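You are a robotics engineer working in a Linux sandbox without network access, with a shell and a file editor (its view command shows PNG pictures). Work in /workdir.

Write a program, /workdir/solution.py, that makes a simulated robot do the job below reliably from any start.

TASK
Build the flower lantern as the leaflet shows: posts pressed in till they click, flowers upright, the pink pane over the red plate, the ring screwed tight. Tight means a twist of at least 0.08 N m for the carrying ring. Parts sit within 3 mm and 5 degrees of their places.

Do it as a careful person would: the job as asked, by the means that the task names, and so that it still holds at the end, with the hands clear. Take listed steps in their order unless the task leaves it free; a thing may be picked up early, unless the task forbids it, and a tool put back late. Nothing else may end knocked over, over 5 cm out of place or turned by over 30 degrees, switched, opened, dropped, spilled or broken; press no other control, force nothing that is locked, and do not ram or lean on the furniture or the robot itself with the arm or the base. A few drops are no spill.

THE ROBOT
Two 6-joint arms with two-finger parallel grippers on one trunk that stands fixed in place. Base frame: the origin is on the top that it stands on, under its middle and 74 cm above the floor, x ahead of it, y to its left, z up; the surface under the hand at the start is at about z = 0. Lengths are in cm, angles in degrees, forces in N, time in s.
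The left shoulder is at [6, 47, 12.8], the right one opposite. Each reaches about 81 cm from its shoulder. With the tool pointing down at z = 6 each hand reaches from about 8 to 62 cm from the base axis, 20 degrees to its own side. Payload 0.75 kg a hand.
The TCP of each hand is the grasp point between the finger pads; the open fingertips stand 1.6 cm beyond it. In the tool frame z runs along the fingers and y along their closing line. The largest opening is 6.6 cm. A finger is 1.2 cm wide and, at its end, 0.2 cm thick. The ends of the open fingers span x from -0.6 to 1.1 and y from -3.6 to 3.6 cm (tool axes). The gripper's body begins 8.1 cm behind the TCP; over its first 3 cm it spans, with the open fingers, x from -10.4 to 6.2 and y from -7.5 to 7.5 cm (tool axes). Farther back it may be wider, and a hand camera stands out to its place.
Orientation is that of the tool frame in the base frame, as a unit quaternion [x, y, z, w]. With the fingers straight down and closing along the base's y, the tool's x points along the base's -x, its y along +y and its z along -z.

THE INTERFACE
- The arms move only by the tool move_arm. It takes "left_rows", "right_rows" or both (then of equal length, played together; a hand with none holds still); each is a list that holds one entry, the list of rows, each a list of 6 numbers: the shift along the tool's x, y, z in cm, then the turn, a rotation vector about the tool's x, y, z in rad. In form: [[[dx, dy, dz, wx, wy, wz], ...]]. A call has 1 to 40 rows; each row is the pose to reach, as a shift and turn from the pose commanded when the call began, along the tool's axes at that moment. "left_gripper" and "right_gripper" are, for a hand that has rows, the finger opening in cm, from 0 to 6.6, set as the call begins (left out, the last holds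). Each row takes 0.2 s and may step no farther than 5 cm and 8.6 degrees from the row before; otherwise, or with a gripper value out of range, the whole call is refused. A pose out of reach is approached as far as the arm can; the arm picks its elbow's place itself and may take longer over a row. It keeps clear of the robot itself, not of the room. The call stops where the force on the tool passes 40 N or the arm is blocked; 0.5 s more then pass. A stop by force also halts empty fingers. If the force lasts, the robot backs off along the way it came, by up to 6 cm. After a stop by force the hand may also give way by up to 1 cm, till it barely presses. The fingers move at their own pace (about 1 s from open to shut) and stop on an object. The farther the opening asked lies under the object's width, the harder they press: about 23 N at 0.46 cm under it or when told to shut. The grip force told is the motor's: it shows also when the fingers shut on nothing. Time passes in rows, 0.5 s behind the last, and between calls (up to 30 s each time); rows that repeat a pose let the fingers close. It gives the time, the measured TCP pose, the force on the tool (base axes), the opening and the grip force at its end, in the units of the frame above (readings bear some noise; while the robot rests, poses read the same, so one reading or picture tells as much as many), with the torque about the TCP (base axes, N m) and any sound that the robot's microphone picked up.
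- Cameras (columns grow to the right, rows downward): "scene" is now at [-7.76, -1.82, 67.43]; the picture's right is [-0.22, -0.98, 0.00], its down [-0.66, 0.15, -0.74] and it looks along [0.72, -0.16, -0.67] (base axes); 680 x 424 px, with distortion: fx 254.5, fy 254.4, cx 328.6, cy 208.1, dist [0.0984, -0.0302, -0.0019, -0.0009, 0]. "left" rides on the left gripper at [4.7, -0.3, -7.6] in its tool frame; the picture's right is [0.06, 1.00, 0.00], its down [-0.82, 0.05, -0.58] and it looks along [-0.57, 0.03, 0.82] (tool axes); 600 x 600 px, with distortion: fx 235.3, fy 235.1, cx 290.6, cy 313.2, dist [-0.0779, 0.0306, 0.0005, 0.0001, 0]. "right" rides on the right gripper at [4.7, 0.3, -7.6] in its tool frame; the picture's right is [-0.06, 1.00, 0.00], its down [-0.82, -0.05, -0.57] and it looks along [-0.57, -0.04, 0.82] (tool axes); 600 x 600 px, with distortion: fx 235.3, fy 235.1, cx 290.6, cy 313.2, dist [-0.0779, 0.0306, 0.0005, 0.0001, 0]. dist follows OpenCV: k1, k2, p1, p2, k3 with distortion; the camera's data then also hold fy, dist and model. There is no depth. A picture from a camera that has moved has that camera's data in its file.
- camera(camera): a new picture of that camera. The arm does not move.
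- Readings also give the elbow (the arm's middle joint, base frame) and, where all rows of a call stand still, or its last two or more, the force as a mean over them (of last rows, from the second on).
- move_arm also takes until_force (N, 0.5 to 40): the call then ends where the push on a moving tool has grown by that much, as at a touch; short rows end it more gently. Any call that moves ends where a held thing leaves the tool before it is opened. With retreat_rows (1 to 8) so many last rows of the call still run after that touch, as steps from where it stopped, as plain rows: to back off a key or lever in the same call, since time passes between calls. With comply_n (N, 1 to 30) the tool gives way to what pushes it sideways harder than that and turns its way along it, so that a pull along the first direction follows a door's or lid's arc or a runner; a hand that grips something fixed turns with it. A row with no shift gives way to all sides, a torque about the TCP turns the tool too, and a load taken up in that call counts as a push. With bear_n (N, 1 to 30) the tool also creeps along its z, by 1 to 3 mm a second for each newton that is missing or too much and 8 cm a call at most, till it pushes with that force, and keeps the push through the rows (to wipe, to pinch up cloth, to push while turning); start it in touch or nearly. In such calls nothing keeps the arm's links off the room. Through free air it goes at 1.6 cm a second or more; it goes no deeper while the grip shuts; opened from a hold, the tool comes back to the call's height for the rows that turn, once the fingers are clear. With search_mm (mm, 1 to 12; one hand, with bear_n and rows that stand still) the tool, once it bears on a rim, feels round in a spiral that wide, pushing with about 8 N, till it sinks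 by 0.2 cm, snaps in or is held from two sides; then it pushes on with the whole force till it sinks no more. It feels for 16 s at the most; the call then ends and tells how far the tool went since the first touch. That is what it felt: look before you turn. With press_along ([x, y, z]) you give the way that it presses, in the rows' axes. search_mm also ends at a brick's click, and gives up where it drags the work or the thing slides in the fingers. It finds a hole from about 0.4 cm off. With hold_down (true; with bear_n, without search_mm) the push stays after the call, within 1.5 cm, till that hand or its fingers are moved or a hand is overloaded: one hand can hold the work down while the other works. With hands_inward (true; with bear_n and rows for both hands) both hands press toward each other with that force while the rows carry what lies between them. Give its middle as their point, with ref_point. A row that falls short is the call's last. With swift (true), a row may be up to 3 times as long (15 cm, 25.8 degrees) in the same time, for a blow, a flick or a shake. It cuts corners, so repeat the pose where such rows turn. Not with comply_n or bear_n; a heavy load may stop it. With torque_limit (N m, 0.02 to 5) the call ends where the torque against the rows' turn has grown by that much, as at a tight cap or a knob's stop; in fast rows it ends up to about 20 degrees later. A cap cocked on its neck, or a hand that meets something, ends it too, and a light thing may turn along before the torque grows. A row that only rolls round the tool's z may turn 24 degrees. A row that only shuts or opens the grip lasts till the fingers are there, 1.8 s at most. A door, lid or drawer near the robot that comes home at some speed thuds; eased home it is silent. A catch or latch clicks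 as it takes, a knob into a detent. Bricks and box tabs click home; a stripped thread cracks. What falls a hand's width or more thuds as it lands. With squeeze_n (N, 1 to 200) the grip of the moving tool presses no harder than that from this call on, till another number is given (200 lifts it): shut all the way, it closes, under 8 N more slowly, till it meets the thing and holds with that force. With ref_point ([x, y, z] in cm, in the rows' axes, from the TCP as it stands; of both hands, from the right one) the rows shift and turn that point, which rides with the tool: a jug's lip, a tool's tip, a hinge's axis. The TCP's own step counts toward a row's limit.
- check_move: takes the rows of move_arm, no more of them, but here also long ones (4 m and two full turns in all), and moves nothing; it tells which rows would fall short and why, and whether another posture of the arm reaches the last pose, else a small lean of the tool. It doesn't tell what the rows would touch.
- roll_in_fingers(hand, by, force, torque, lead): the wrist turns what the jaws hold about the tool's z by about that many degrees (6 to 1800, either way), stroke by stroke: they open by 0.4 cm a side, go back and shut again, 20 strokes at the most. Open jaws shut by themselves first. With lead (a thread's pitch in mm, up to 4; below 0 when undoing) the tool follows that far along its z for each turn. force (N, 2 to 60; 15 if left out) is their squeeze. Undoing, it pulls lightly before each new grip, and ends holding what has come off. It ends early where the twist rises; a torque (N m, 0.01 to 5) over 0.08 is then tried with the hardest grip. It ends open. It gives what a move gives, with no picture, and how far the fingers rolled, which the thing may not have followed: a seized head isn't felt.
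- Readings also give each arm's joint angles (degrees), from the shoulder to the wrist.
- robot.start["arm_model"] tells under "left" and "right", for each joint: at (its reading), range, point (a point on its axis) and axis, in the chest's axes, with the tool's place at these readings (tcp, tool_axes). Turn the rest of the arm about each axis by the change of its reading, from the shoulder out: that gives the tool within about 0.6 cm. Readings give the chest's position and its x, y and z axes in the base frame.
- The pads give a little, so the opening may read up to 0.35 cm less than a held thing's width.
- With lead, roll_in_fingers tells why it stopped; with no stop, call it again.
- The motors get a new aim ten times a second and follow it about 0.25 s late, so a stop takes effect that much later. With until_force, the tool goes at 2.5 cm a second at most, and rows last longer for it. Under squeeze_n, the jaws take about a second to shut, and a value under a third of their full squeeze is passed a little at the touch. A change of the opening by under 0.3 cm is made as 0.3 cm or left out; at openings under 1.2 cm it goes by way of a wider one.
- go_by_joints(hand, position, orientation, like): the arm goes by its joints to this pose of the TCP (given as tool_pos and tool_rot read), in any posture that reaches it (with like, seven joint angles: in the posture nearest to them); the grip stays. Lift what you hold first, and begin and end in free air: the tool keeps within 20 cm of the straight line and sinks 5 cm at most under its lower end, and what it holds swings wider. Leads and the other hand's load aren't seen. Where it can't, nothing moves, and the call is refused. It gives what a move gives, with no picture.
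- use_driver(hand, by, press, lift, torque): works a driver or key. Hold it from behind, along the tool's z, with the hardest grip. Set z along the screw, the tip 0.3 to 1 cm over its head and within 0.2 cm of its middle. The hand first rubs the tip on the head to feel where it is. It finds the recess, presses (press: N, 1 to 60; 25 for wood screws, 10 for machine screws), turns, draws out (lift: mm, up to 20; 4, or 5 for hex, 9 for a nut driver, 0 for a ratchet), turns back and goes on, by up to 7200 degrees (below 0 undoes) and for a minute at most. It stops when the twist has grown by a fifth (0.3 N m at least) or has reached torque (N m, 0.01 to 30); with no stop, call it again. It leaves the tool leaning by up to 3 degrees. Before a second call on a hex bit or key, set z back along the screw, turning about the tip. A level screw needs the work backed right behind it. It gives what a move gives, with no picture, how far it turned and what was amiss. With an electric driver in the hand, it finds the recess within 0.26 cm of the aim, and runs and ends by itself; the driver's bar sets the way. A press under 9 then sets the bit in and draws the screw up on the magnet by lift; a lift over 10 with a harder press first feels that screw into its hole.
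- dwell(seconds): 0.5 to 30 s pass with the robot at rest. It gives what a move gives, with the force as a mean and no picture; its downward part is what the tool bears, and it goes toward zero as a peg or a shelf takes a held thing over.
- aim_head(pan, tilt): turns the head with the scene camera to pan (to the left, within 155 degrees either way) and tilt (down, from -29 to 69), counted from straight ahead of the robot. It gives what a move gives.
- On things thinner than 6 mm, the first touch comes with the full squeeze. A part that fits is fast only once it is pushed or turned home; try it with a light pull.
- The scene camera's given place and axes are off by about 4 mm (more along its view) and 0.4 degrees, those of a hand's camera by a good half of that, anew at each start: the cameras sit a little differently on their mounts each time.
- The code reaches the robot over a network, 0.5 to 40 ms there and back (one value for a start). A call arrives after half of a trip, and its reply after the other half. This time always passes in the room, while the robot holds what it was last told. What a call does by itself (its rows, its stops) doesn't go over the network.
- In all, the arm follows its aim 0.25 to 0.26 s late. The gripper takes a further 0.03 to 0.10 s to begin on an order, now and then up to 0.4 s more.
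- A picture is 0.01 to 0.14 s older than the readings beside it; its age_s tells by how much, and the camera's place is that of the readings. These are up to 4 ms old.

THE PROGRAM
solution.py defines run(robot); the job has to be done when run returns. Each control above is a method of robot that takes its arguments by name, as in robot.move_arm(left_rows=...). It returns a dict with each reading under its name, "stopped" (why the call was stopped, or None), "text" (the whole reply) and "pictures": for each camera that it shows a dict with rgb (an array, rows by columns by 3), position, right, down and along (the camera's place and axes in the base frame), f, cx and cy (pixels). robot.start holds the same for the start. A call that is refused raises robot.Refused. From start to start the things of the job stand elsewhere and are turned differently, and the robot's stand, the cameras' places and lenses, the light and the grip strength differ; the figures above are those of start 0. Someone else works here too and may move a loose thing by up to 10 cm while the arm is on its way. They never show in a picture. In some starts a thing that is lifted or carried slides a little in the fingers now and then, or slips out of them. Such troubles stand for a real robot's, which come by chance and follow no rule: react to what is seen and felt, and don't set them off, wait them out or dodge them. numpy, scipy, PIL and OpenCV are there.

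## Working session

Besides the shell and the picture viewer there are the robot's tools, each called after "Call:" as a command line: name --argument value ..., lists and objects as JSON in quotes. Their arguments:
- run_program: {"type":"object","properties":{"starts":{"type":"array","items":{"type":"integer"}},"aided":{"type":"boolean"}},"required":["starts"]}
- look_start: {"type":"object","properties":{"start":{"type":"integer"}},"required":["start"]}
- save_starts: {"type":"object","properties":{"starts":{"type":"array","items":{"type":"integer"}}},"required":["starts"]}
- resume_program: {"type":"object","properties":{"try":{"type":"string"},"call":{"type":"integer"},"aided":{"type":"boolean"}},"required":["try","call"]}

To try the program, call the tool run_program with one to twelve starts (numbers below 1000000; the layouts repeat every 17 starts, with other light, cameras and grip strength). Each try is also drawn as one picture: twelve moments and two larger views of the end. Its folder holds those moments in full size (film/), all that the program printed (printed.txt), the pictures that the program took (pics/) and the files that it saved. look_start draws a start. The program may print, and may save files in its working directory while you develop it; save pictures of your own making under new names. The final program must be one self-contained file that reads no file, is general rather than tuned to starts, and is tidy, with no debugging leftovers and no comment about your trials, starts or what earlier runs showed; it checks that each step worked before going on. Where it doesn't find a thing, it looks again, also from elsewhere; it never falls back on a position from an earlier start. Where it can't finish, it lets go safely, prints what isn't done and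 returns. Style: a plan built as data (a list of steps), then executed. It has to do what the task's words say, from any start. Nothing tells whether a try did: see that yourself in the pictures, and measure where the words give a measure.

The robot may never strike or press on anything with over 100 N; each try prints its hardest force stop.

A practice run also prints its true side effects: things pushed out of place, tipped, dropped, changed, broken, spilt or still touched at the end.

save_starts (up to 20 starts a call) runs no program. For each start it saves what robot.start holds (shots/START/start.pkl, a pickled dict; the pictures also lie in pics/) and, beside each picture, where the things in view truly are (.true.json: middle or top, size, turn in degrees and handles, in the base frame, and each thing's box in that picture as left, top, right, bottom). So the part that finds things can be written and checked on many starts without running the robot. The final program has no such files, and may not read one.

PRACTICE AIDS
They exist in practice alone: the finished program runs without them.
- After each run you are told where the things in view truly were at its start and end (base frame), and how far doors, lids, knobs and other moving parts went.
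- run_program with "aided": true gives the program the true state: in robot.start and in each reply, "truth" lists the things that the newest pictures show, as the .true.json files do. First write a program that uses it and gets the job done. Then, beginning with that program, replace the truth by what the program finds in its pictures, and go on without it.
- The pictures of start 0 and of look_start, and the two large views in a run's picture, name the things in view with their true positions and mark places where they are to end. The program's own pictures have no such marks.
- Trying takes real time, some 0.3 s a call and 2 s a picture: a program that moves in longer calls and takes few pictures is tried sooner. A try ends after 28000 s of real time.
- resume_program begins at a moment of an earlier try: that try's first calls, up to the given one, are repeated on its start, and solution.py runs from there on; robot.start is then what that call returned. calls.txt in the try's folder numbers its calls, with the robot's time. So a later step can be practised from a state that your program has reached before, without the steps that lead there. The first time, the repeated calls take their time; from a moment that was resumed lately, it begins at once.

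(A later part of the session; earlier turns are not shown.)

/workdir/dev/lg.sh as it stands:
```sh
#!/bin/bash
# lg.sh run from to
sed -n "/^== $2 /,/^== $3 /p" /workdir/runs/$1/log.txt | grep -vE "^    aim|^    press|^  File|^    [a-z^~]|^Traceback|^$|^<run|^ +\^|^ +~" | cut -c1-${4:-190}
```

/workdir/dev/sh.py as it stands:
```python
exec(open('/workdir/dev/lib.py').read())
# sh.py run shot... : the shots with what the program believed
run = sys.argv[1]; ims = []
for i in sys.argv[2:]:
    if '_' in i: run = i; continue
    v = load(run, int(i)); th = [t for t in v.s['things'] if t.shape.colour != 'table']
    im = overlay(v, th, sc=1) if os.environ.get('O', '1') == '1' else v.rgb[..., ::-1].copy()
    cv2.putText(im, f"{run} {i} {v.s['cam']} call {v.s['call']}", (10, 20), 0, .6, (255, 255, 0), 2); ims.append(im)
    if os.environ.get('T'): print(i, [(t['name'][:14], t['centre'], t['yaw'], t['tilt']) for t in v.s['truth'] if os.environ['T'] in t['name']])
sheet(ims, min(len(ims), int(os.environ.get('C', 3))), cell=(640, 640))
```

```bash
cd /workdir; for s in "28 plate" "32 plate" "25 yellow" "36 blue"; do set -- $s; echo "#### $1"; bash dev/lg.sh 033_start$1 $2 zzz 220 | head -32; done
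```

```text
#### 28
== plate call 317 clock 453 real 1258 cpu 101
  choose left cost 0.63 tilt 70 heading -87
  refit blue [68] [0.83] 0.83 [ 0.3  -0.01  0.03  0.25 -0.93 -0.5 ]
  examine 68 trust 0.83 blue [42.2  20.2   0.79] yaw -85.7 lean 1.6 | true c [41.8, 19.8, 6.5] yaw 94.0 tilt 2 foot [0.9, 12.1] dxy [0.25 0.38]
  choose left cost 0.17 tilt 70 heading -90
  refit blue [69] [0.69 0.84 0.82 0.86] 0.86 [ 0.05 -1.16  0.23  1.51  0.11  0.32]
  examine 69 trust 0.86 blue [42.25 19.04  1.02] yaw -85.4 lean 2.2 | true c [41.8, 19.8, 6.5] yaw 94.0 tilt 2 foot [0.9, 12.1] dxy [ 0.31 -0.92]
  both 0.62 blue [42.35 18.89  0.86] yaw -84.3 lean 1.6 | true c [41.8, 19.8, 6.5] yaw 94.0 tilt 2 foot [0.9, 12.1] dxy [ 0.4 -0.9]
  at grasp [ 0.11  0.    0.06  0.15 -0.13  0.1 ]
  gap 0.24 32.3 [ 0.07 -0.03  0.05  0.02 -0.15  0.2 ]
  choose right cost 1.77 tilt 25 heading 89
  refit blue [70] [0.3  0.83 0.78 0.54] 0.83 [ 0.3   1.67 -0.19 -0.08 -0.22  0.66]
  examine 70 trust 0.83 blue [38.22  1.46  9.73] yaw -89.8 lean 0.2 | true c [37.8, 0.7, 15.5] yaw 89.0 tilt 0 foot [9.8, 21.1] dxy [0.39 0.77]
  choose right cost 3.17 tilt 25 heading 90
  refit blue [71] [0.84] 0.84 [-0.06 -0.12 -0.31 -0.87 -0.05 -0.48]
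  examine 71 trust 0.84 blue [38.19  1.33  9.44] yaw -90.3 lean 1.0 | true c [37.8, 0.7, 15.5] yaw 89.0 tilt 0 foot [9.9, 21.1] dxy [0.36 0.72]
  both 0.86 blue [38.18  1.4   9.71] yaw -90.2 lean 0.2 | true c [37.8, 0.7, 15.5] yaw 89.0 tilt 0 foot [9.9, 21.1] dxy [0.36 0.7 ]
  at grasp [ 0.04  0.02 -0.07 -0.1  -0.02  0.04]
  gap 0.74 32.6 [ 0.01  0.05 -0.21 -0.2   0.04  0.12]
Trouble in trying to slide in the blue pane: the fingers have missed the part
== trouble344 call 344 clock 498 real 1328 cpu 105
Trouble in trying to slide in the blue pane: the left arm has no free way
== trouble344 call 344 clock 498 real 1329 cpu 106
Trouble in trying to slide in the blue pane: the left arm has no free way
== trouble344 call 344 clock 498 real 1330 cpu 107
Trouble in trying to slide in the blue pane: the left arm has no free way
== trouble344 call 344 clock 498 real 1332 cpu 108
Not done: slide in the blue pane; slide in the yellow pane; slide in the green pane; slide in the pink pane; put on the roof; set the ring on its stud; screw the ring tight
#### 32
== plate call 279 clock 419 real 1150 cpu 104
  choose left cost 0.55 tilt 70 heading -88
  refit blue [61] [0.31 0.81 0.85 0.6 ] 0.85 [ 1.15 -1.12  0.01  0.29 -3.35 -1.06]
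  examine 61 trust 0.85 blue [45.18 16.72  1.27] yaw 91.4 lean 3.4 | true c [43.6, 18.2, 6.5] yaw 93.0 tilt 2 foot [0.9, 12.1] dxy [ 1.25 -1.53]
  choose left cost 0.38 tilt 70 heading -98
  refit blue [62] [0.08 0.68 0.64 0.65] 0.68 [-0.64 -0.79 -0.04  1.43 -0.46 -2.37]
  examine 62 trust 0.68 blue [44.54 15.92  1.23] yaw 89.0 lean 4.3 | true c [43.6, 18.2, 6.5] yaw 93.0 tilt 2 foot [0.9, 12.1] dxy [ 0.56 -2.45]
  both 0.34 blue [44.56 15.73  0.9 ] yaw 89.0 lean 4.7 | true c [43.6, 18.2, 6.5] yaw 93.0 tilt 2 foot [0.9, 12.1] dxy [ 0.57 -2.72]
  at grasp [ 0.03  0.    0.04 -0.15 -0.42 -0.01]
  gap 0.27 32.9 [ 0.06  0.01  0.08 -0.34  0.03  0.36]
  choose right cost 1.78 tilt 25 heading 90
  refit blue [63] [0.19 0.44 0.32 0.45] 0.48 [ 0.15  2.93 -0.26  1.4   0.45  0.21]
  examine 63 trust 0.48 blue [38.15  2.96  9.63] yaw 90.4 lean 1.4 | true c [37.1, 2.8, 15.3] yaw 91.0 tilt 3 foot [9.5, 21.1] dxy [1.1  0.04]
  choose right cost 3.91 tilt 26 heading 90
  refit blue [64] [0.74 0.88 0.74 0.88] 0.88 [-0.   -0.11  0.11 -2.79  1.09  0.08]
  examine 64 trust 0.88 blue [38.11  2.84  9.65] yaw 90.4 lean 2.4 | true c [37.1, 2.8, 15.2] yaw 91.0 tilt 3 foot [9.4, 21.0] dxy [1.19 0.19]
Trouble in trying to slide in the blue pane: there is no way to take hold of the part
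== trouble303 call 303 clock 459 real 1217 cpu 111
Trouble in trying to slide in the blue pane: the left arm has no free way
== trouble303 call 303 clock 459 real 1219 cpu 112
Trouble in trying to slide in the blue pane: the left arm has no free way
== trouble303 call 303 clock 459 real 1220 cpu 113
Trouble in trying to slide in the blue pane: the left arm has no free way
== trouble303 call 303 clock 459 real 1222 cpu 114
Trouble in withdrawing the left hand: the left arm has no free way
Not done: slide in the blue pane; slide in the yellow pane; slide in the green pane; slide in the pink pane; put on the roof; set the ring on its stud; screw the ring tight
#### 25
== yellow call 445 clock 626 real 1649 cpu 128
  choose left cost 0.83 tilt 69 heading -83
  refit green [93] [0.33 0.87 0.81 0.82] 0.87 [ 0.99 -1.13  0.31  0.3  -1.07 -2.  ]
  examine 93 trust 0.87 green [38.72 18.64  1.36] yaw 95.2 lean 1.9 | true c [37.6, 20.3, 6.5] yaw 97.0 tilt 2 foot [0.9, 12.1] dxy [ 1.01 -1.81]
  choose left cost 0.38 tilt 69 heading -88
  refit green [94] [0.07 0.67 0.75 0.67] 0.75 [-0.89 -0.42  0.28  0.13 -0.44 -3.07]
  examine 94 trust 0.75 green [37.83 18.21  1.63] yaw 92.1 lean 2.3 | true c [37.6, 20.3, 6.5] yaw 97.0 tilt 2 foot [0.9, 12.1] dxy [ 0.07 -2.24]
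  both 0.40 green [37.85 18.12  1.22] yaw 92.1 lean 1.7 | true c [37.6, 20.3, 6.5] yaw 97.0 tilt 2 foot [0.9, 12.1] dxy [ 0.08 -2.19]
  at grasp [-0.   -0.09 -0.   -0.01  0.08  0.1 ]
  gap 0.31 21.2 [-0.   -0.05 -0.09  0.05  0.    0.27]
  choose right cost 1.98 tilt 25 heading 90
  refit green [95] [0.34 0.81 0.6  0.53] 0.81 [-0.04  1.99 -0.29  0.52  0.11  0.95]
  examine 95 trust 0.81 green [37.76  1.87  9.45] yaw 90.9 lean 0.8 | true c [38.0, 2.1, 15.0] yaw 91.0 tilt 1 foot [9.4, 20.7] dxy [-0.19 -0.29]
  choose right cost 2.95 tilt 26 heading 91
  refit green [96] [0.76 0.77 0.83 0.82] 0.83 [-0.09  0.18 -1.07 -1.94  0.19 -0.23]
  examine 96 trust 0.83 green [37.72  1.99  8.38] yaw 90.8 lean 1.6 | true c [38.0, 2.1, 15.0] yaw 91.0 tilt 1 foot [9.4, 20.7] dxy [-0.21  0.03]
  both 0.81 green [37.75  1.87  9.45] yaw 90.7 lean 0.8 | true c [38.0, 2.1, 15.0] yaw 91.0 tilt 1 foot [9.4, 20.7] dxy [-0.21 -0.29]
  at grasp [-0.12 -0.04 -0.05 -0.23  0.22  0.12]
  gap 1.17 21.1 [ 0.01 -0.08  0.35  0.03 -0.51  0.03]
Trouble in trying to slide in the green pane: the fingers have missed the part
== trouble474 call 474 clock 675 real 1728 cpu 131
again 0.58 teal [ 50.98 -32.73   0.92] yaw 5.0 lean 0.3 | true c [51.2, -32.2, 4.3] yaw -85.0 tilt 0 foot [0.9, 7.6] dxy [-0.2  -0.53]
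again 0.53 pink [50.31 21.47  1.03] yaw 96.3 lean 1.4 | true c [50.2, 21.9, 6.5] yaw 97.0 tilt 2 foot [0.9, 12.1] dxy [-0.02 -0.47]
again 0.12 gold [37.36 35.16  1.04] yaw 99.7 lean 101.6 | true c [38.7, 35.5, 1.5] yaw 93.0 tilt 101 foot [0.2, 2.9] dxy [0.71 0.01]
  choose right cost 3.28 tilt 25 heading 89
  refit green [101] [0.82] 0.82 [ 0.17 -0.04 -0.11 -0.33  0.09  0.61]
  examine 101 trust 0.82 green [37.87  0.04  9.36] yaw 90.2 lean 0.4 | true c [38.0, 0.3, 15.1] yaw 90.0 tilt 0 foot [9.5, 20.7] dxy [-0.1  -0.28]
  choose right cost 2.77 tilt 25 heading 90
  refit green [102] [0.75 0.74 0.83 0.75] 0.83 [-0.13  0.41 -0.1   1.58  0.09 -0.43]
  examine 102 trust 0.83 green [37.7   0.48  9.19] yaw 89.8 lean 2.0 | true c [38.0, 0.3, 15.0] yaw 90.0 tilt 0 foot [9.4, 20.6] dxy [-0.26 -0.01]
  both 0.73 green [37.71 -0.08  9.44] yaw 89.7 lean 0.4 | true c [38.0, 0.3, 15.0] yaw 90.0 tilt 0 foot [9.4, 20.6] dxy [-0.26 -0.4 ]
  at grasp [ 0.02  0.01 -0.06  0.13 -0.06  0.26]
#### 36
== blue call 374 clock 552 real 1394 cpu 123
  choose left cost 0.57 tilt 70 heading -93
  refit yellow [78] [0.66 0.65 0.67 0.68] 0.68 [ 0.49 -1.6   0.43  1.07 -0.46 -1.94]
  examine 78 trust 0.68 yellow [56.85 17.86  1.3 ] yaw 86.7 lean 1.8 | true c [55.9, 19.4, 6.5] yaw 88.0 tilt 2 foot [0.9, 12.1] dxy [ 0.85 -1.68]
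  choose left cost 0.31 tilt 69 heading -96
  refit yellow [79] [0.71 0.71 0.66 0.59] 0.71 [-0.05 -0.01 -0.09 -0.44 -0.26  0.11]
  examine 79 trust 0.71 yellow [56.8  17.85  1.21] yaw 86.8 lean 1.6 | true c [55.9, 19.4, 6.5] yaw 88.0 tilt 2 foot [0.9, 12.1] dxy [ 0.77 -1.65]
  choose left cost 0.14 tilt 69 heading -96
  refit yellow [80] [0.1  0.83 0.8  0.75] 0.83 [-0.73 -0.28  0.21  2.98 -0.25 -2.24]
  examine 80 trust 0.83 yellow [56.07 17.56  1.42] yaw 84.6 lean 4.2 | true c [55.9, 19.4, 6.5] yaw 88.0 tilt 2 foot [0.9, 12.1] dxy [ 0.01 -2.22]
  both 0.40 yellow [56.16 17.88  1.35] yaw 84.3 lean 4.8 | true c [55.9, 19.4, 6.5] yaw 88.0 tilt 2 foot [0.9, 12.1] dxy [ 0.05 -1.94]
  at grasp [-0.01  0.08  0.09 -0.11 -0.3   0.22]
  gap 0.26 33.0 [-0.02  0.08  0.09  0.15  0.13  0.41]
  choose right cost 2.07 tilt 25 heading 90
  refit yellow [81] [0.31 0.76 0.79 0.46] 0.79 [-0.08  1.66 -0.55 -4.04  0.22  0.34]
  examine 81 trust 0.79 yellow [37.93  1.5   9.96] yaw 90.2 lean 4.3 | true c [37.6, 1.8, 15.6] yaw 90.0 tilt 5 foot [9.7, 21.5] dxy [0.29 0.12]
  choose right cost 4.34 tilt 21 heading 90
  refit yellow [82] [0.89] 0.89 [-0.01 -0.04 -0.03 -0.04 -0.13 -0.05]
  examine 82 trust 0.89 yellow [37.92  1.47  9.97] yaw 90.3 lean 4.4 | true c [37.6, 1.8, 15.6] yaw 90.0 tilt 5 foot [9.7, 21.6] dxy [0.26 0.1 ]
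  choose right cost 4.17 tilt 21 heading 91
  refit yellow [83] [0.72 0.77 0.76 0.66] 0.77 [ 0.04  0.2  -0.95 -0.06  0.26 -1.21]
  examine 83 trust 0.77 yellow [37.93  1.69  9.07] yaw 89.1 lean 4.4 | true c [37.6, 1.8, 15.7] yaw 90.0 tilt 5 foot [9.8, 21.6] dxy [0.31 0.32]
  both 0.76 yellow [37.87  1.45 10.05] yaw 89.9 lean 4.3 | true c [37.6, 1.8, 15.7] yaw 90.0 tilt 5 foot [9.8, 21.6] dxy [0.21 0.07]
  at grasp [-0.07 -0.06  0.   -0.26  0.    0.13]
  gap 1.15 33.2 [-0.05 -0.04  0.03 -0.03  0.21  0.33]
Trouble in trying to slide in the yellow pane: the fingers have missed the part
== trouble410 call 410 clock 614 real 1494 cpu 129
Trouble in trying to slide in the yellow pane: the left arm has no free way
== trouble410 call 410 clock 614 real 1494 cpu 130
Trouble in trying to slide in the yellow pane: the left arm has no free way
== trouble410 call 410 clock 614 real 1495 cpu 131
Trouble in trying to slide in the yellow pane: the left arm has no free way
```

```bash
cd /workdir; python3 dev/sh.py 033_start32 61 62 63 033_start25 93 94 95; cat src/c_vision.py
```

```text
# ------------------------------------------------------------------------------------ vision

# Log ratios of red and blue to green, counted from those of the table top.
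COLOURS = {
    'table': [(0, 0), (.04, -.06)], 'wood': [(.16, -.22), (.25, -.33)], 'white': [(-.11, .13)],
    'blue': [(-.4, .44), (-.28, .36)], 'green': [(-.41, -.16), (-.3, -.12)], 'teal': [(-.56, .23)],
    'pink': [(.2, .33), (.28, .28)], 'red': [(.8, .15)],
    'yellow': [(0, -.7), (.03, -.45)], 'gold': [(0, -.7), (.15, -.65)],
}
VIVID = 'blue', 'green', 'teal', 'pink', 'yellow'   # colours that no light or mirroring hides
TABLE = (28, -52), (66, 52)     # the corners of the part of the table that the hands can work on


def grid(low, high, step):
    return np.stack(np.meshgrid(*map(np.arange, low, high, (step, step)), [0.], indexing='ij'), -1)[:, :, 0]


def camera_pose(picture):
    axes = np.array([picture['right'], picture['down'], picture['along']], float).T
    return pose(picture['position'], Rotation.from_matrix(axes).as_matrix())


class View:
    """A picture freed of lens distortion, with its camera's pose."""

    def __init__(self, picture):
        self.f = np.array([picture['f'], picture.get('fy', picture['f'])])
        self.centre = np.array([picture['cx'], picture['cy']])
        lens = np.c_[np.diag(self.f), self.centre]
        lens = np.r_[lens, [Z]]
        self.centre = self.centre + 20
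        flat = np.r_[np.c_[np.diag(self.f), self.centre], [Z]]
        rgb = np.asarray(picture['rgb'])
        self.size = np.array(rgb.shape[1::-1]) + 40
        maps = cv2.initUndistortRectifyMap(lens, np.array(picture.get('dist', [0.] * 5), float),
                                           None, flat, tuple(self.size), cv2.CV_32FC1)
        self.rgb = cv2.remap(rgb, *maps, cv2.INTER_CUBIC, borderMode=cv2.BORDER_REPLICATE)
        self.valid = ((maps[0] > 2) & (maps[0] < rgb.shape[1] - 3)
                      & (maps[1] > 2) & (maps[1] < rgb.shape[0] - 3))
        self.brightness = np.max(cv2.split(self.rgb), 0).astype(np.float32)
        self.T = camera_pose(picture)
        self.tint = np.zeros(2)
        self.hands = []
        self.shares, self.chamfers = {}, {}

    def project(self, points):
        local = apply(inverse(self.T), points)
        return local[..., :2] / np.maximum(local[..., 2:], .3) * self.f + self.centre

    def rays(self, pixels):
        return np.c_[(pixels - self.centre) / self.f, np.ones(len(pixels))] @ self.T[:3, :3].T

    def at(self, image, pixels):
        """The image's values at pixels; zero outside it."""
        x, y = np.moveaxis(pixels.round().astype(int), -1, 0)
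        inside = (x >= 0) & (x < self.size[0]) & (y >= 0) & (y < self.size[1])
        values = image[y * inside, x * inside]
        return values * inside.reshape(inside.shape + (1,) * (image.ndim - 2))

    def chroma(self):
        log = np.log(cv2.GaussianBlur(self.rgb.astype(np.float32), (0, 0), .6) + 4)
        return log[..., ::2] - log[..., 1:2]

    def table_tint(self):
        """The commonest chroma where the table top should be."""
        pixels = self.project(grid(*TABLE, .5).reshape(-1, 3))
        chroma = self.at(self.chroma(), pixels[self.at(self.valid & (self.brightness > 70), pixels)])
        tint = np.median(chroma, 0)
        for spread in (.15, .1, .07):
            tint = np.median(chroma[norm(chroma - tint) < spread], 0)
        return tint

    def share(self, colour):
        """How surely each pixel is of this colour, from 0 to 1."""
        if colour not in self.shares:
            self.shares[colour] = self._share(colour)
        return self.shares[colour]

    def _share(self, colour):
        red, blue = cv2.split(self.chroma() - self.tint.astype(np.float32))

        def distance(samples):
            return functools.reduce(np.minimum, (cv2.magnitude(red - r, blue - b) for r, b in samples))

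        own = COLOURS[colour]
        others = [s for samples in COLOURS.values() if not set(samples) & set(own) for s in samples]
        lead = distance(others) - distance(own)
        bright = np.clip((self.brightness - (70 if colour == 'white' else 35)) / 20, 0, 1)
        return np.clip(.5 + 6 * lead, 0, 1) * bright * self.valid

    def chamfer(self, colour=None):
        """For 16 directions, how far each pixel is from an edge across it: any, or one at which a colour ends."""
        if colour not in self.chamfers:
            rgb = cv2.GaussianBlur(self.rgb, (0, 0), .8)
            y, x = np.nonzero(cv2.Canny(rgb, 16, 32, L2gradient=True) * self.valid)

            def gradient(image):
                return np.stack([cv2.Sobel(image, cv2.CV_32F, k, 1 - k)[y, x] for k in (1, 0)], -1)

            slopes, ways = gradient(rgb), circle(1, 0, 16)[:, :2]
            chosen = abs(ways @ unit(slopes[np.arange(len(x)), norm(slopes).argmax(1)]).T) > .94
            if colour:
                chosen &= ways @ gradient(cv2.GaussianBlur(self.share(colour), (0, 0), 1.5)).T < -.4
            blank = np.ones((16, *self.valid.shape), np.uint8)
            blank[:, y, x] = ~chosen
            self.chamfers[colour] = np.array([cv2.distanceTransform(mask, cv2.DIST_L1, 3, dstType=cv2.CV_8U)
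                                              for mask in blank])
        return self.chamfers[colour]

    def silhouette(self, bodies, corner=(0, 0), size=None):
        mask = np.zeros(tuple(self.size if size is None else size)[::-1], np.uint8)
        for body in bodies:
            if (body.middle - self.T[:3, 3]) @ self.T[:3, 2] < 0:
                continue
            pixels = ((self.project(apply(body.T, body.shape.corners)) - corner) * 8).astype(np.int32)
            for part in np.split(pixels, np.cumsum([len(s) for s in body.shape.solids])[:-1]):
                cv2.fillConvexPoly(mask, cv2.convexHull(part), 1, cv2.LINE_8, 3)
        return mask

    def cast(self, pixels, bodies):
        """The depth and the colour of the nearest body at each pixel."""
        eye, rays = self.T[:3, 3], self.rays(pixels)
        ways, depth, colour = unit(rays), np.full(len(rays), np.inf), np.full(len(rays), '', object)
        for body in bodies:
            toward = body.middle - eye
            near = np.flatnonzero(toward @ toward - (ways @ toward) ** 2 < body.shape.radius ** 2)
            if len(near):
                local = inverse(body.T)
                hit = body.shape.hit(apply(local, eye), rays[near] @ local[:3, :3].T)
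                nearer = hit < depth[near]
                depth[near[nearer]], colour[near[nearer]] = hit[nearer], body.shape.colour
        return depth, colour


class Outline:
    """The edges of one body that one view should show, and where the picture has them."""

    def __init__(self, view, body, scene):
        self.view, self.body = view, body
        edges, R = body.shape.edges, body.T[:3, :3]
        points = apply(body.T, edges[:, :3])
        eye = view.T[:3, 3] - points
        depth = -eye @ view.T[:3, 2]
        n1, n2 = edges[:, 6:9] @ R.T, edges[:, 9:12] @ R.T
        facing = np.c_[(n1 * unit(eye)).sum(1), (n2 * unit(eye)).sum(1)]
        width = facing * edges[:, 12:] * view.f[0] / norm(eye)[:, None]
        bend = (n1 * n2).sum(1)
        contour = facing.prod(1) < 0
        crease = (width.min(1) > 3) & ((bend < .68) | (bend > .9999))
        pixels = view.project(points)
        along = view.project(points + .01 * edges[:, 3:6] @ R.T) - pixels
        across = unit(along) @ [[0, -1], [1, 0]]
        outward = view.project(points + .01 * (n1 + n2)) - pixels
        across *= np.where((outward * across).sum(1) < 0, -1, 1)[:, None]
        keep = np.flatnonzero((contour | crease) & (depth > 1.5) & view.at(view.valid, pixels))
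        keep = keep[view.cast(pixels[keep], [body])[0] > depth[keep] - .15]
        inside, outside = (pixels[keep] + side * across[keep] for side in (-3, 3))
        others = [b for b in scene if b is not body] + view.hands
        near, colour = (a.reshape(2, -1) for a in view.cast(np.r_[inside, outside], others))
        free = ((near > depth[keep] - .3) & ((colour != 'dark') | (near > depth[keep] + 3))).all(0)
        alike = (colour[1] == body.shape.colour) | (view.cast(outside, [body])[0] < near[1])
        self.border = (contour[keep] & ~alike)[free]
        keep = keep[free]
        self.local, self.across = edges[keep, :3], across[keep]
        self.weight = np.minimum(1, norm(along[keep]) * 100 / 4)
        self.share = view.share(body.shape.colour)

    def search(self, reach):
        """Looks for the likeliest edge within reach pixels across each expected one."""
        self.found = self.view.project(apply(self.body.T, self.local))
        self.seen = np.zeros(len(self.found), bool)
        if not len(self.found):
            return
        steps = np.arange(-reach - 2.5, reach + 2.6, .5)
        line = self.found[:, None] + steps[:, None] * self.across[:, None]

        def profile(image):
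            rows = [(line + k * self.across[:, None, ::-1] * [1, -1]).astype(np.float32)
                    for k in (-1, 0, 1)]
            return np.mean([cv2.remap(image, row, None, cv2.INTER_CUBIC) for row in rows], axis=0)

        slope = norm(gaussian_filter1d(profile(self.view.rgb), 1.4, axis=1, order=1))
        share = profile(self.share)
        drop = np.roll(share, 4, 1) - np.roll(share, -4, 1)
        merit = np.sqrt(slope) * np.where(self.border[:, None], .1 + np.clip(drop, 0, 1), 1)
        merit *= (slope >= np.roll(slope, 1, 1)) & (slope >= np.roll(slope, -1, 1))
        merit *= np.exp(-.5 * (steps / reach) ** 2) * (abs(steps) <= reach)
        rows, best = np.arange(len(line)), np.clip(merit.argmax(1), 1, len(steps) - 2)
        a, b, c = (slope[rows, best + k] for k in (-1, 0, 1))
        shift = steps[best] + .25 * np.clip((a - c) / (a - 2 * b + c - 1e-9), -1, 1)
        self.found = self.found + shift[:, None] * self.across
        self.seen = (merit[rows, best] > 0) & (b > 1.3) & self.view.at(self.view.valid, self.found)

    def errors(self):
        """The edges' points, their errors in pixels, and those errors' gradients per cm."""
        points = apply(self.body.T, self.local)
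        pixels = self.view.project(points)
        gradient = [((self.view.project(points + .01 * axis) - pixels) * self.across).sum(1) * 100
                    for axis in (X, Y, Z)]
        return points, ((pixels - self.found) * self.across).sum(1), np.transpose(gradient)

    def support(self):
        """The weight of the edges that the picture bears out by their place and colour, and that of all."""
        points, error, _ = self.errors()
        inside, outside = (self.view.at(self.share, self.view.project(points) + side * self.across)
                           for side in (-2, 2.5))
        lacking = 1 - (inside - self.border * outside).clip(0)
        credit = np.exp(-error ** 2) * (1 - (.85 if self.body.shape.colour in VIVID else .4) * lacking)
        return np.array([self.weight @ (self.seen * credit), self.weight.sum()])


def fit(views, bodies, scene, slack, reaches=(9, 7, 5, 3, 2, 2)):
    """Moves bodies and views till their edges meet those in the pictures.

    slack maps what may move, carriers first, to the doubt in its pose: shifts and turns along
    the base axes.  Returns the share of the bodies' edges that the pictures bear out.
    """
    movers = list(slack)
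    priors = [mover.T for mover in movers]
    stiffness = np.concatenate([np.asarray(slack[mover], float) ** -2 for mover in movers])
    scene = list(scene) + [body for body in bodies if body not in scene]
    for index, reach in enumerate(reaches):
        if index == 0 or (index == len(reaches) - 2 and reaches[0] > 3):
            outlines = [Outline(view, body, scene) for view in views for body in bodies]
        for edges in outlines:
            edges.search(reach)
        for scale in (reach * .7, reach * .5, reach * .35):
            matrix = np.diag(stiffness)
            pull = stiffness * np.concatenate([offset(m.T, T) for m, T in zip(movers, priors)])
            for edges in outlines:
                points, error, gradient = edges.errors()
                weight = edges.weight * edges.seen / (1 + (error / scale) ** 2) ** 2 / scale ** 2
                rows = np.zeros((len(points), len(stiffness)))
                own = edges.body if edges.body in slack else edges.body.carrier
                for mover, sign in ((own, 1), (edges.view, -1)):
                    if mover in slack:
                        k = 6 * movers.index(mover)
                        turn = np.radians(np.cross(points - mover.T[:3, 3], gradient))
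                        rows[:, k:k + 6] = sign * np.c_[gradient, turn]
                matrix += rows.T * weight @ rows
                pull += rows.T * weight @ error
            twists = np.linalg.solve(matrix, -pull).reshape(-1, 6)
            for mover, T in [(m, nudged(m.T, twist)) for m, twist in zip(movers, twists)]:
                mover.T = T
    good, count = sum(edges.support() for edges in outlines)
    return good / max(count, 12)


class Hunt:
    """Searches far and wide for the twists of a body that lay its marks' edges onto those in some views."""

    def __init__(self, views, marks, scene, body):
        self.random = np.random.default_rng(0)
        outlines = [Outline(view, mark, scene + marks) for view in views for mark in marks]
        total = sum(edges.weight.sum() for edges in outlines)
        self.samples, slopes = [], []
        for edges in outlines:
            keep = self.random.random(len(edges.weight)) * total < 200 * edges.weight
            points, across = apply(edges.body.T, edges.local[keep]), edges.across[keep]
            pixels = edges.view.project(points)
            motion = np.array([edges.view.project(apply(nudged(body.T, twist) @ inverse(body.T), points)) - pixels
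                               for twist in np.eye(6) / 100]) * 100
            way = np.round(np.arctan2(across[:, 1], across[:, 0]) * 8 / np.pi).astype(int) % 16
            self.samples.append((edges, pixels, motion, way, edges.border[keep]))
            slopes.append((motion * across).sum(-1))
        slopes = np.hstack(slopes)
        self.count = max(1, slopes.shape[1])
        self.metric = slopes @ slopes.T / self.count    # the mean square of the pixels that a twist moves edges by

    def rate(self, twists, blur, doubt):
        score, credit = -.002 * norm(twists / doubt) ** 2, .5 / (1 + (np.arange(256) / blur) ** 2) / self.count
        for edges, pixels, motion, way, border in self.samples:
            view = edges.view
            x, y = ((pixels[:, k] + .5 + twists @ motion[..., k]).astype(int).clip(0, view.size[k] - 1)
                    for k in (0, 1))
            index = (way * view.size[1] + y) * view.size[0] + x
            plain = view.chamfer().take(index)
            tinted = np.where(border, view.chamfer(edges.body.shape.colour).take(index), plain)
            score += (credit[plain] + credit[tinted]).sum(-1)
        return score

    def leaders(self, twists, scores, count, apart):
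        """The best twists that differ by so many pixels."""
        best, twists = [], twists[np.argsort(-scores)]
        while len(twists) and len(best) < count:
            best.append(twists[0])
            twists = twists[((twists - best[-1]) @ self.metric * (twists - best[-1])).sum(1) > apart ** 2]
        return np.array(best)

    def twists(self, doubt, count):
        twists = self.random.normal(size=(3000, 6)) * doubt * self.random.uniform(.3, 1.7, (3000, 1))
        twists = self.leaders(twists, self.rate(twists, 5, doubt), 16, 3)
        for blur in (5, 4, 3, 3, 2, 2, 1.5, 1.2):
            spread = np.linalg.inv(self.metric / (blur / 3) ** 2 + np.diag((doubt / 2) ** -2))
            steps = self.random.multivariate_normal(np.zeros(6), spread, 50) * np.linspace(0, 1, 50)[:, None] ** .5
            scores = self.rate(twists[:, None] + steps, blur, doubt)
            twists = twists + steps[scores.argmax(1)]
        return self.leaders(twists, scores.max(1), count, 1.5)
```

View /workdir/v/a.png

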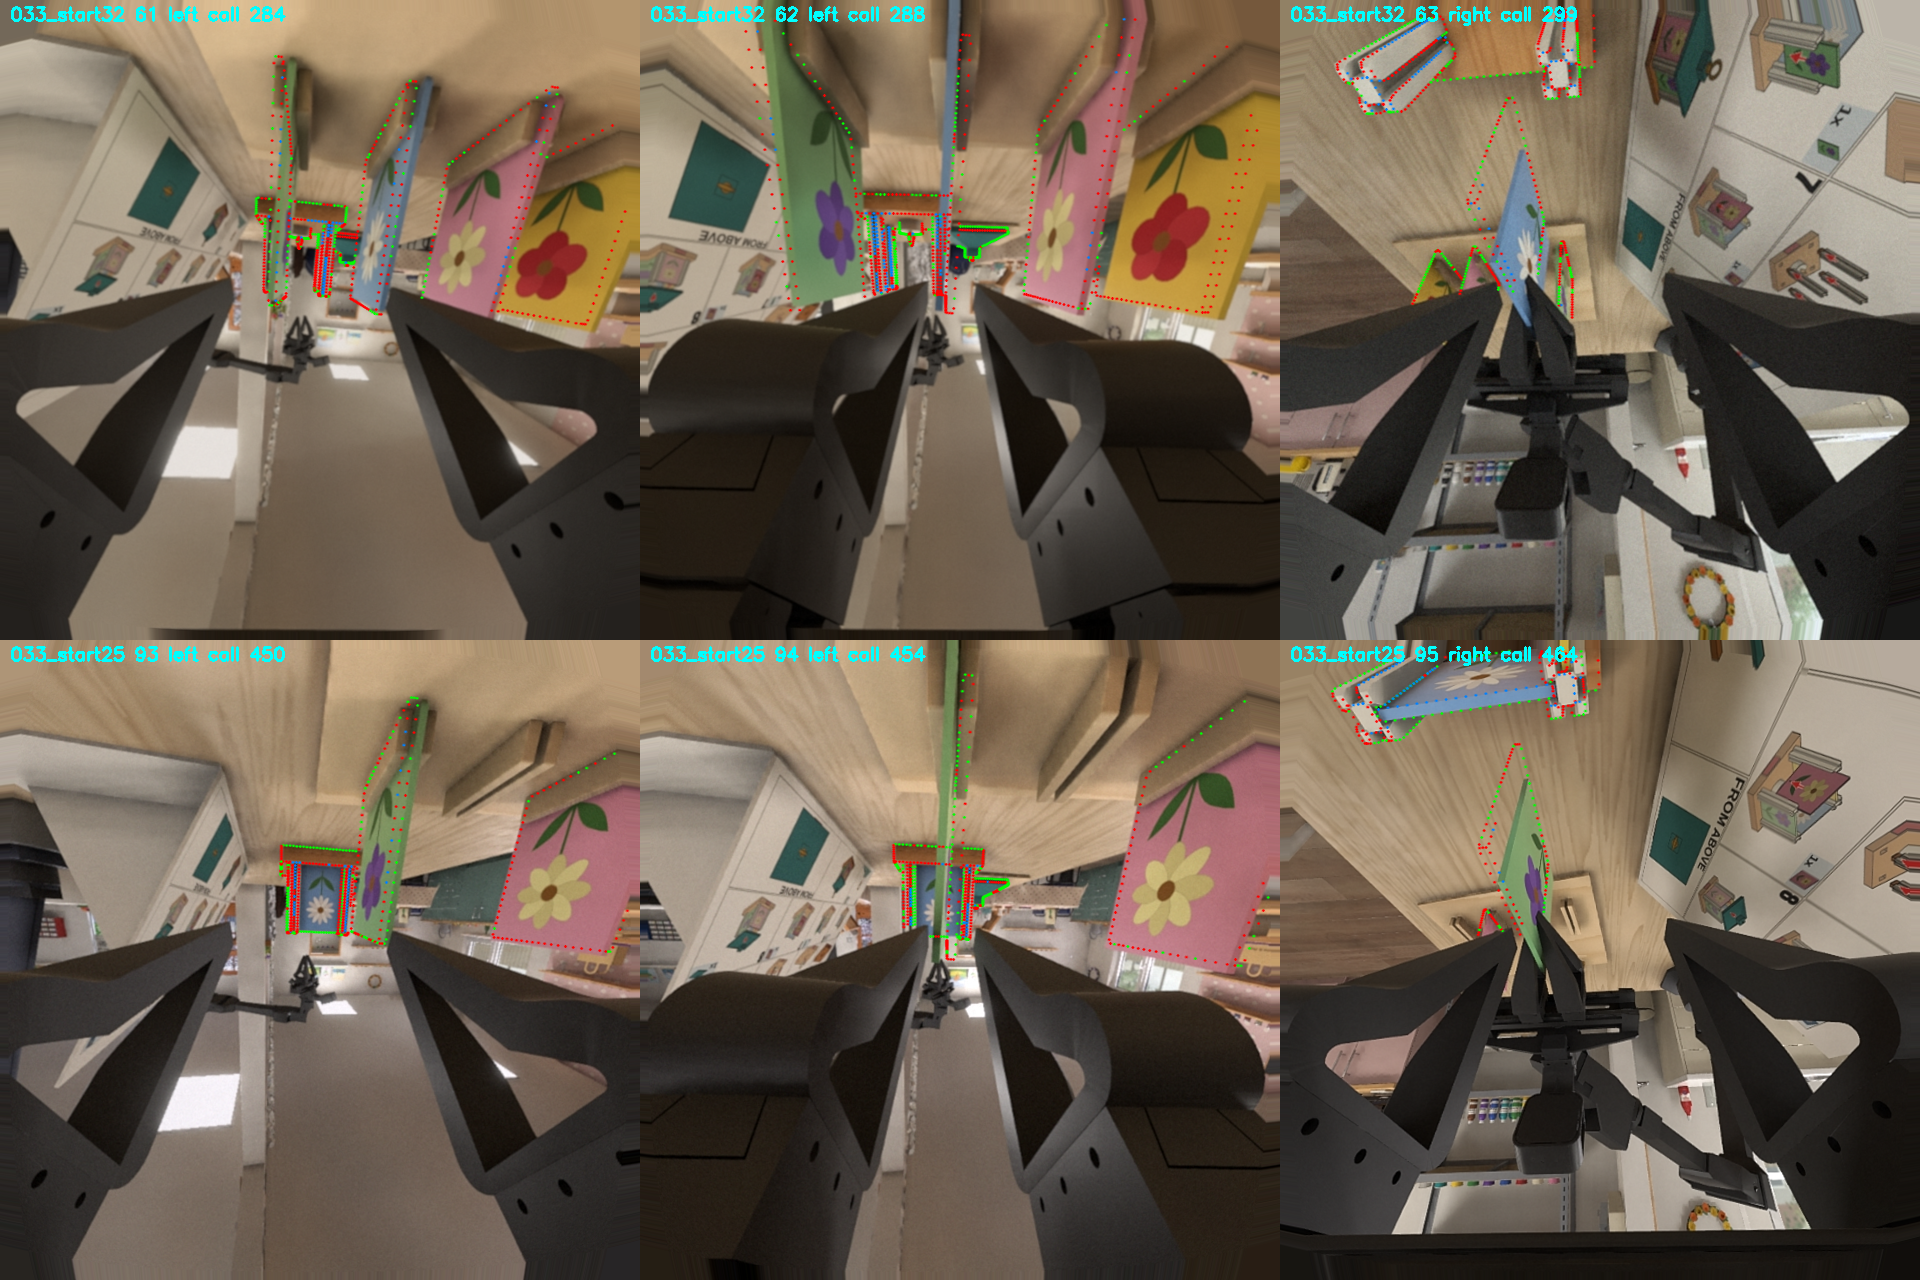

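```bash
cd /workdir; cat dev/lib.py dev/cases.py; cat src/b_shapes.py | sed -n 75,159p; cat /tmp/b2.py
```

```text
import os, pickle, glob, time, sys, json
for _f in sorted(glob.glob('/workdir/src/[a-z]_*.py')) + ['/workdir/dev/hooks.py']: exec(compile(open(_f).read(), _f, 'exec'))
def load(run, i):
    s = undump(f'/workdir/runs/{run}/shot{i:03d}.pkl'); v = View(s['pic']); v.T, v.tint, v.hands, v.s = s['T'], s['tint'], s['hands'], s
    return v
def overlay(view, bodies, scene=(), crop=None, sc=2, reach=3, hands=False):
    img = cv2.resize(view.rgb[..., ::-1].copy(), None, fx=sc, fy=sc, interpolation=cv2.INTER_CUBIC)
    pts = []
    for b in bodies:
        o = Outline(view, b, list(scene) + list(bodies)); o.search(reach)
        if not len(o.local): continue
        P, e, _ = o.errors(); uv = view.project(P); pts.append(uv)
        for p, ee, s, bo in zip(uv, e, o.seen, o.border):
            col = (0, 0, 255) if not s or abs(ee) > 1.2 else (0, 255, 0) if bo else (255, 128, 0)
            cv2.circle(img, tuple((((p + .5) * sc - .5) * 8).astype(int)), 6, col, -1, cv2.LINE_AA, 3)
    if hands:
        m = cv2.resize(view.silhouette(view.hands), None, fx=sc, fy=sc, interpolation=cv2.INTER_NEAREST)
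        cv2.drawContours(img, cv2.findContours(m, cv2.RETR_LIST, cv2.CHAIN_APPROX_NONE)[0], -1, (255, 0, 255), 1)
    if isinstance(crop, str) and pts:
        p = np.vstack(pts); crop = np.r_[np.maximum(p.min(0) - 15, 0), p.max(0) + 15].astype(int)
    if crop is not None and not isinstance(crop, str): img = img[int(crop[1] * sc):int(crop[3] * sc), int(crop[0] * sc):int(crop[2] * sc)]
    return img
def sheet(ims, cols, out='/workdir/v/a.png', cell=None):
    if cell: ims = [cv2.resize(i, None, fx=min(cell[0] / i.shape[1], cell[1] / i.shape[0]), fy=min(cell[0] / i.shape[1], cell[1] / i.shape[0]), interpolation=cv2.INTER_AREA) for i in ims]
    H = max(i.shape[0] for i in ims); W = max(i.shape[1] for i in ims)
    ims = [cv2.copyMakeBorder(i, 0, H - i.shape[0], 0, W - i.shape[1], 0) for i in ims]
    while len(ims) % cols: ims.append(ims[0] * 0)
    cv2.imwrite(out, np.vstack([np.hstack(ims[j:j + cols]) for j in range(0, len(ims), cols)]))
def truebody(t):
    n = t['name']; c = np.array(t['centre'])
    sh = BASE if 'base' in n else POST if 'corner post' in n else ROOF if 'roof' in n else RING if 'ring' in n else LIGHT if 'votive' in n else PANES.get(n.split()[0])
    if sh is None: return None
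    return Body(sh, pose((c[0], c[1], t['foot_top_z'][0]), rot(t['yaw'] * Z)))
def truths(k):
    tr = {}
    for c in ('scene', 'left', 'right'):
        for t in json.load(open(f'/workdir/shots/{k}/pics/000_{c}.true.json'))['things']: tr[t['name'] + str(t['centre'])] = t
    return list(tr.values())
class Fake:
    "kinematic robot without pictures"
    Refused = Exception
    def __init__(s, k):
        s.start = pickle.load(open(f'/workdir/shots/{k}/start.pkl', 'rb')); s.n = s.rows = 0
        s.T = {h: read_pose(s.start, h) for h in ('left', 'right')}; s.gap = dict(left=6.6, right=6.6); s.c = {h: links(h, joints(h, T) + SAG)[2] for h, T in s.T.items()}
    def reply(s):
        r = dict(stopped=None); s.n += 1
        for h, T in s.T.items(): r.update({h + '_tool_pos': T[:3, 3], h + '_tool_rot': Rotation.from_matrix(T[:3, :3]).as_quat(), h + '_finger_gap': s.gap[h], h + '_finger_force': 0, h + '_contact_force': 0})
        return r
    def move_arm(s, **kw):
        for h in s.T:
            if h + '_rows' in kw:
                rows = np.array(kw[h + '_rows'][0]); s.rows += len(rows); q0 = joints(h, s.T[h]); last = np.eye(4)
                for row in rows:
                    D = pose(row[:3], rot(np.degrees(row[3:]))); o = offset(D, last); last = D; assert norm(o[:3]) <= 5 and norm(o[3:]) <= 8.6
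                    c = joints(h, s.c[h] @ D) - SAG; q0 = np.clip(q0, c - PLAY, c + PLAY)
                s.c[h] = s.c[h] @ D; s.T[h] = links(h, q0)[2]
            if h + '_gripper' in kw: s.gap[h] = max(kw[h + '_gripper'], .4)
        return s.reply()

class Shot(Bench):
    "a bench made from a saved shot"
    def __init__(s, v):
        th = v.s['things']; s.base = [t for t in th if t.shape is BASE][0]; s.holders = [t for t in th if t.shape.colour == 'table']; s.parts = [t for t in th if t is not s.base and t not in s.holders]
        s.v = v; v.number = 0; s.witness = None; s.robot = type('R', (), dict(truth=v.s['truth']))
    def look(s, arm=None): return s.v
exec(open('/workdir/dev/lib.py').read())
import re
def cases(*runs):
    "(kind, run, shots, colour, logged place)"
    out = []
    for run in sorted(sum((glob.glob('/workdir/runs/%s*' % a) for a in runs), [])):
        lines = open(run + '/log.txt').read().split('\n'); run = os.path.basename(run)
        for i, l in enumerate(lines):
            m = re.match(r'  examine (\d+) trust (\S+) (\w+) \[(.*?)\]', l)
            if m: out.append(('E', run, [int(m[1])], m[3], np.array(m[4].split(), float)))
            m = re.match(r'  rel (\w+) \[(.*?)\]', l)
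            if m:
                for k in (1, 2):
                    n = re.match(r'  refit \w+ \[(.*?)\]', lines[i - k])
                    if n: out.append(('C', run, [int(x) for x in n[1].split(',')], m[1], np.array(m[2].split(), float))); break
    return out
def setup(case):
    kind, run, shots, colour, place = case
    views = [load(run, i) for i in shots]; b = Shot(views[0])
    for v, i in zip(views, shots): v.number = i
    pool = [x for x in b.things if x.shape.colour == colour]
    body = min(pool, key=lambda x: norm(x.T[:3, 3] - place) if kind == 'E' else norm(x.middle - b.base.middle - place))
    return b, views, body
def name(body): return {BASE: 'base', POST: 'post', LIGHT: 'light', ROOF: 'roof', RING: 'ring'}.get(body.shape, body.shape.colour)
if __name__ == '__main__' and sys.argv[0].endswith('cases.py'):
    cs = cases('032'); print(collections.Counter((c[0], c[3], len(c[2])) for c in cs))

    def hit(self, origin, rays):
        """The multiple of each ray at which it enters the shape."""
        slope = self.planes[..., :3] @ rays.T + 1e-12
        steps = -(self.planes[..., :3] @ origin + self.planes[..., 3])[..., None] / slope
        enter = np.where(slope < 0, steps, -np.inf).max(1)
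        leave = np.where(slope > 0, steps, np.inf).min(1)
        return np.where((enter < leave) & (enter > 0), enter, np.inf).min(0)


def hoop(radius, thickness, height, count):
    """The pieces of a ring that stands in the x-z plane."""
    section = circle(thickness, 0, 8) + radius * X
    cuts = [apply(spin(360 * k / count, Y), section) + height * Z for k in range(count + 1)]
    return [np.r_[a, b] for a, b in zip(cuts, cuts[1:])]


BASE_TOP, POST_TOP, SOCKET, SOCKET_FLOOR, WELL_FLOOR = 2.4, 13.9, 4.7, 1.2, 1.
BASE = Shape('wood', [block(6.8, 6.8, 0, BASE_TOP)],
             sum(map(rim, fourfold(outline(.62, .62, BASE_TOP, SOCKET, SOCKET))), rim(circle(2, BASE_TOP))))
LIGHT = Shape('white', [disc(1.9, 0, 3), np.r_[circle(.2, 3, 8), circle(.47, 3.7, 8), circle(.08, 5, 8)]])
POST = Shape('white', [block(.46, .46, 1.2, 12.65)] + fourfold(
    np.r_[block(.33, .33, 1.2, 12.2, .57, .57), outline(.185, .185, 12.7, .565, .565)]),
    [mark for y in (-.24, .24) for mark in fourfold([[.9, y, 1.2], [.9, y, 12.2], X])], .52)
PANES = {colour: Shape(colour, [block(4.2, .2, 0, 11.2)])
         for colour in ('blue', 'yellow', 'green', 'pink')}
ROOF = Shape('teal', [block(6.6, 6.6, 0, .75),
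                      np.r_[block(6.8, 6.8, .75, 1.27), outline(1.6, 1.6, 3.85)],
                      block(1.6, 1.6, 3.85, 5.95), disc(.3, 5.95, 6.7, 12)], fair=.36)
RING = Shape('gold', [np.r_[disc(.88, 0, .88, 12), circle(.35, 1.28, 12)]] + hoop(1.42, .29, 2.55, 16), fair=.32)
HOLDERS = {POST: Shape('table', [block(5.2, 5.2, -1.1, -.2), block(2.5, 2.5, -.2, 1.2)]),
           **dict.fromkeys(PANES.values(), Shape('table', [block(3.7, .9, 0, 2)]))}
FINGER = Shape('dark', [np.r_[outline(.55, .1, 1.6, 0, .15), outline(2.9, .7, -5.5, 0, 1.4)],
                        block(2.2, 1.6, -8.1, -3.8, 0, 2.3)])
PALM = Shape('dark', [block(3, 7.5, -15, -8.1), block(1.6, 2, -11, -7, 4.6),
                      block(3.7, 4, -15, -9, -6.7), block(3, 3.5, -22, -15)])
LIMB = Shape('dark', [block(2.5, 3, -3, 30)])


class Body:
    """A shape at a pose, which may ride with a carrier: an arm or another body."""

    def __init__(self, shape, T):
        self.shape, self.local, self.carrier = shape, T, None
        self.seat = None        # the pose on the base at which a hand has left it

    @property
    def T(self):
        return self.carrier.T @ self.local if self.carrier else self.local

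    @T.setter
    def T(self, T):
        self.local = inverse(self.carrier.T) @ T if self.carrier else T

    def ride(self, carrier):
        T, self.carrier = self.T, carrier
        self.T = T

    @property
    def middle(self):
        return apply(self.T, self.shape.middle)

    @property
    def bottom(self):
        return apply(self.T, self.shape.corners)[:, 2].min()

    @property
    def points(self):
        return apply(self.T, self.shape.edges[::2, :3])

    def distance(self, points):
        return self.shape.distance(apply(inverse(self.T), points))

    def gap(self, other, enough=3.):
        """About how far two bodies are apart, or enough if they are farther."""
        if max(a.distance(b.middle[None])[0] - b.shape.radius
               for a, b in ((self, other), (other, self))) > enough:
            return enough
        return min(enough, self.distance(other.points).min(), other.distance(self.points).min())


def hand_bodies(T, gap):
    return [Body(PALM, T)] + [Body(FINGER, T @ spin(turn) @ pose(gap / 2 * Y)) for turn in (0, 180)]


exec(open('/workdir/dev/cases.py').read())
cv2.setNumThreads(1)
import builtins
part = int(sys.argv[1]); cs = cases('032'); out = []; FAIR = 0.; rng = np.random.default_rng(part)
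if len(sys.argv) > 2: cs = [c for c in cs if re.search(sys.argv[2], c[0] + c[3])]
def print(*a, **k): pass
for k, c in enumerate(cs):
    if k % 2 != part or (k % 6 > 1 and c[3] == 'white' and c[0] == 'C'): continue
    b, views, body = setup(c); t0 = time.time(); r = dict(case=c, what=c[0] + name(body) + ('' if body.carrier else '_loose'))
    if c[0] == 'C':
        r['frame'] = b.align(views[1]) if len(views) == 2 else b.refit(views, b.base, STEADY); r['fwhat'] = 'frame%d' % len(views) + ('roof' if b.fitted(ROOF) else 'posts' if b.fitted(POST) else 'base')
    start = body.T; r['r'] = b.refit(views, body, NEAR); r['off'] = offset(body.T, start); r['t'] = time.time() - t0; T = body.T
    if k % 4 < 2:
        # the part is not where it is believed to be
        body.T = pose(unit(rng.normal(size=3) * [1, 1, .3]) * rng.uniform(3.5, 6)) @ T; r['false'] = b.refit(views, body, NEAR); r['foff'] = offset(body.T, T)
    out.append(r)
pickle.dump(out, open('/tmp/b2_%d.pkl' % part, 'wb'))
```

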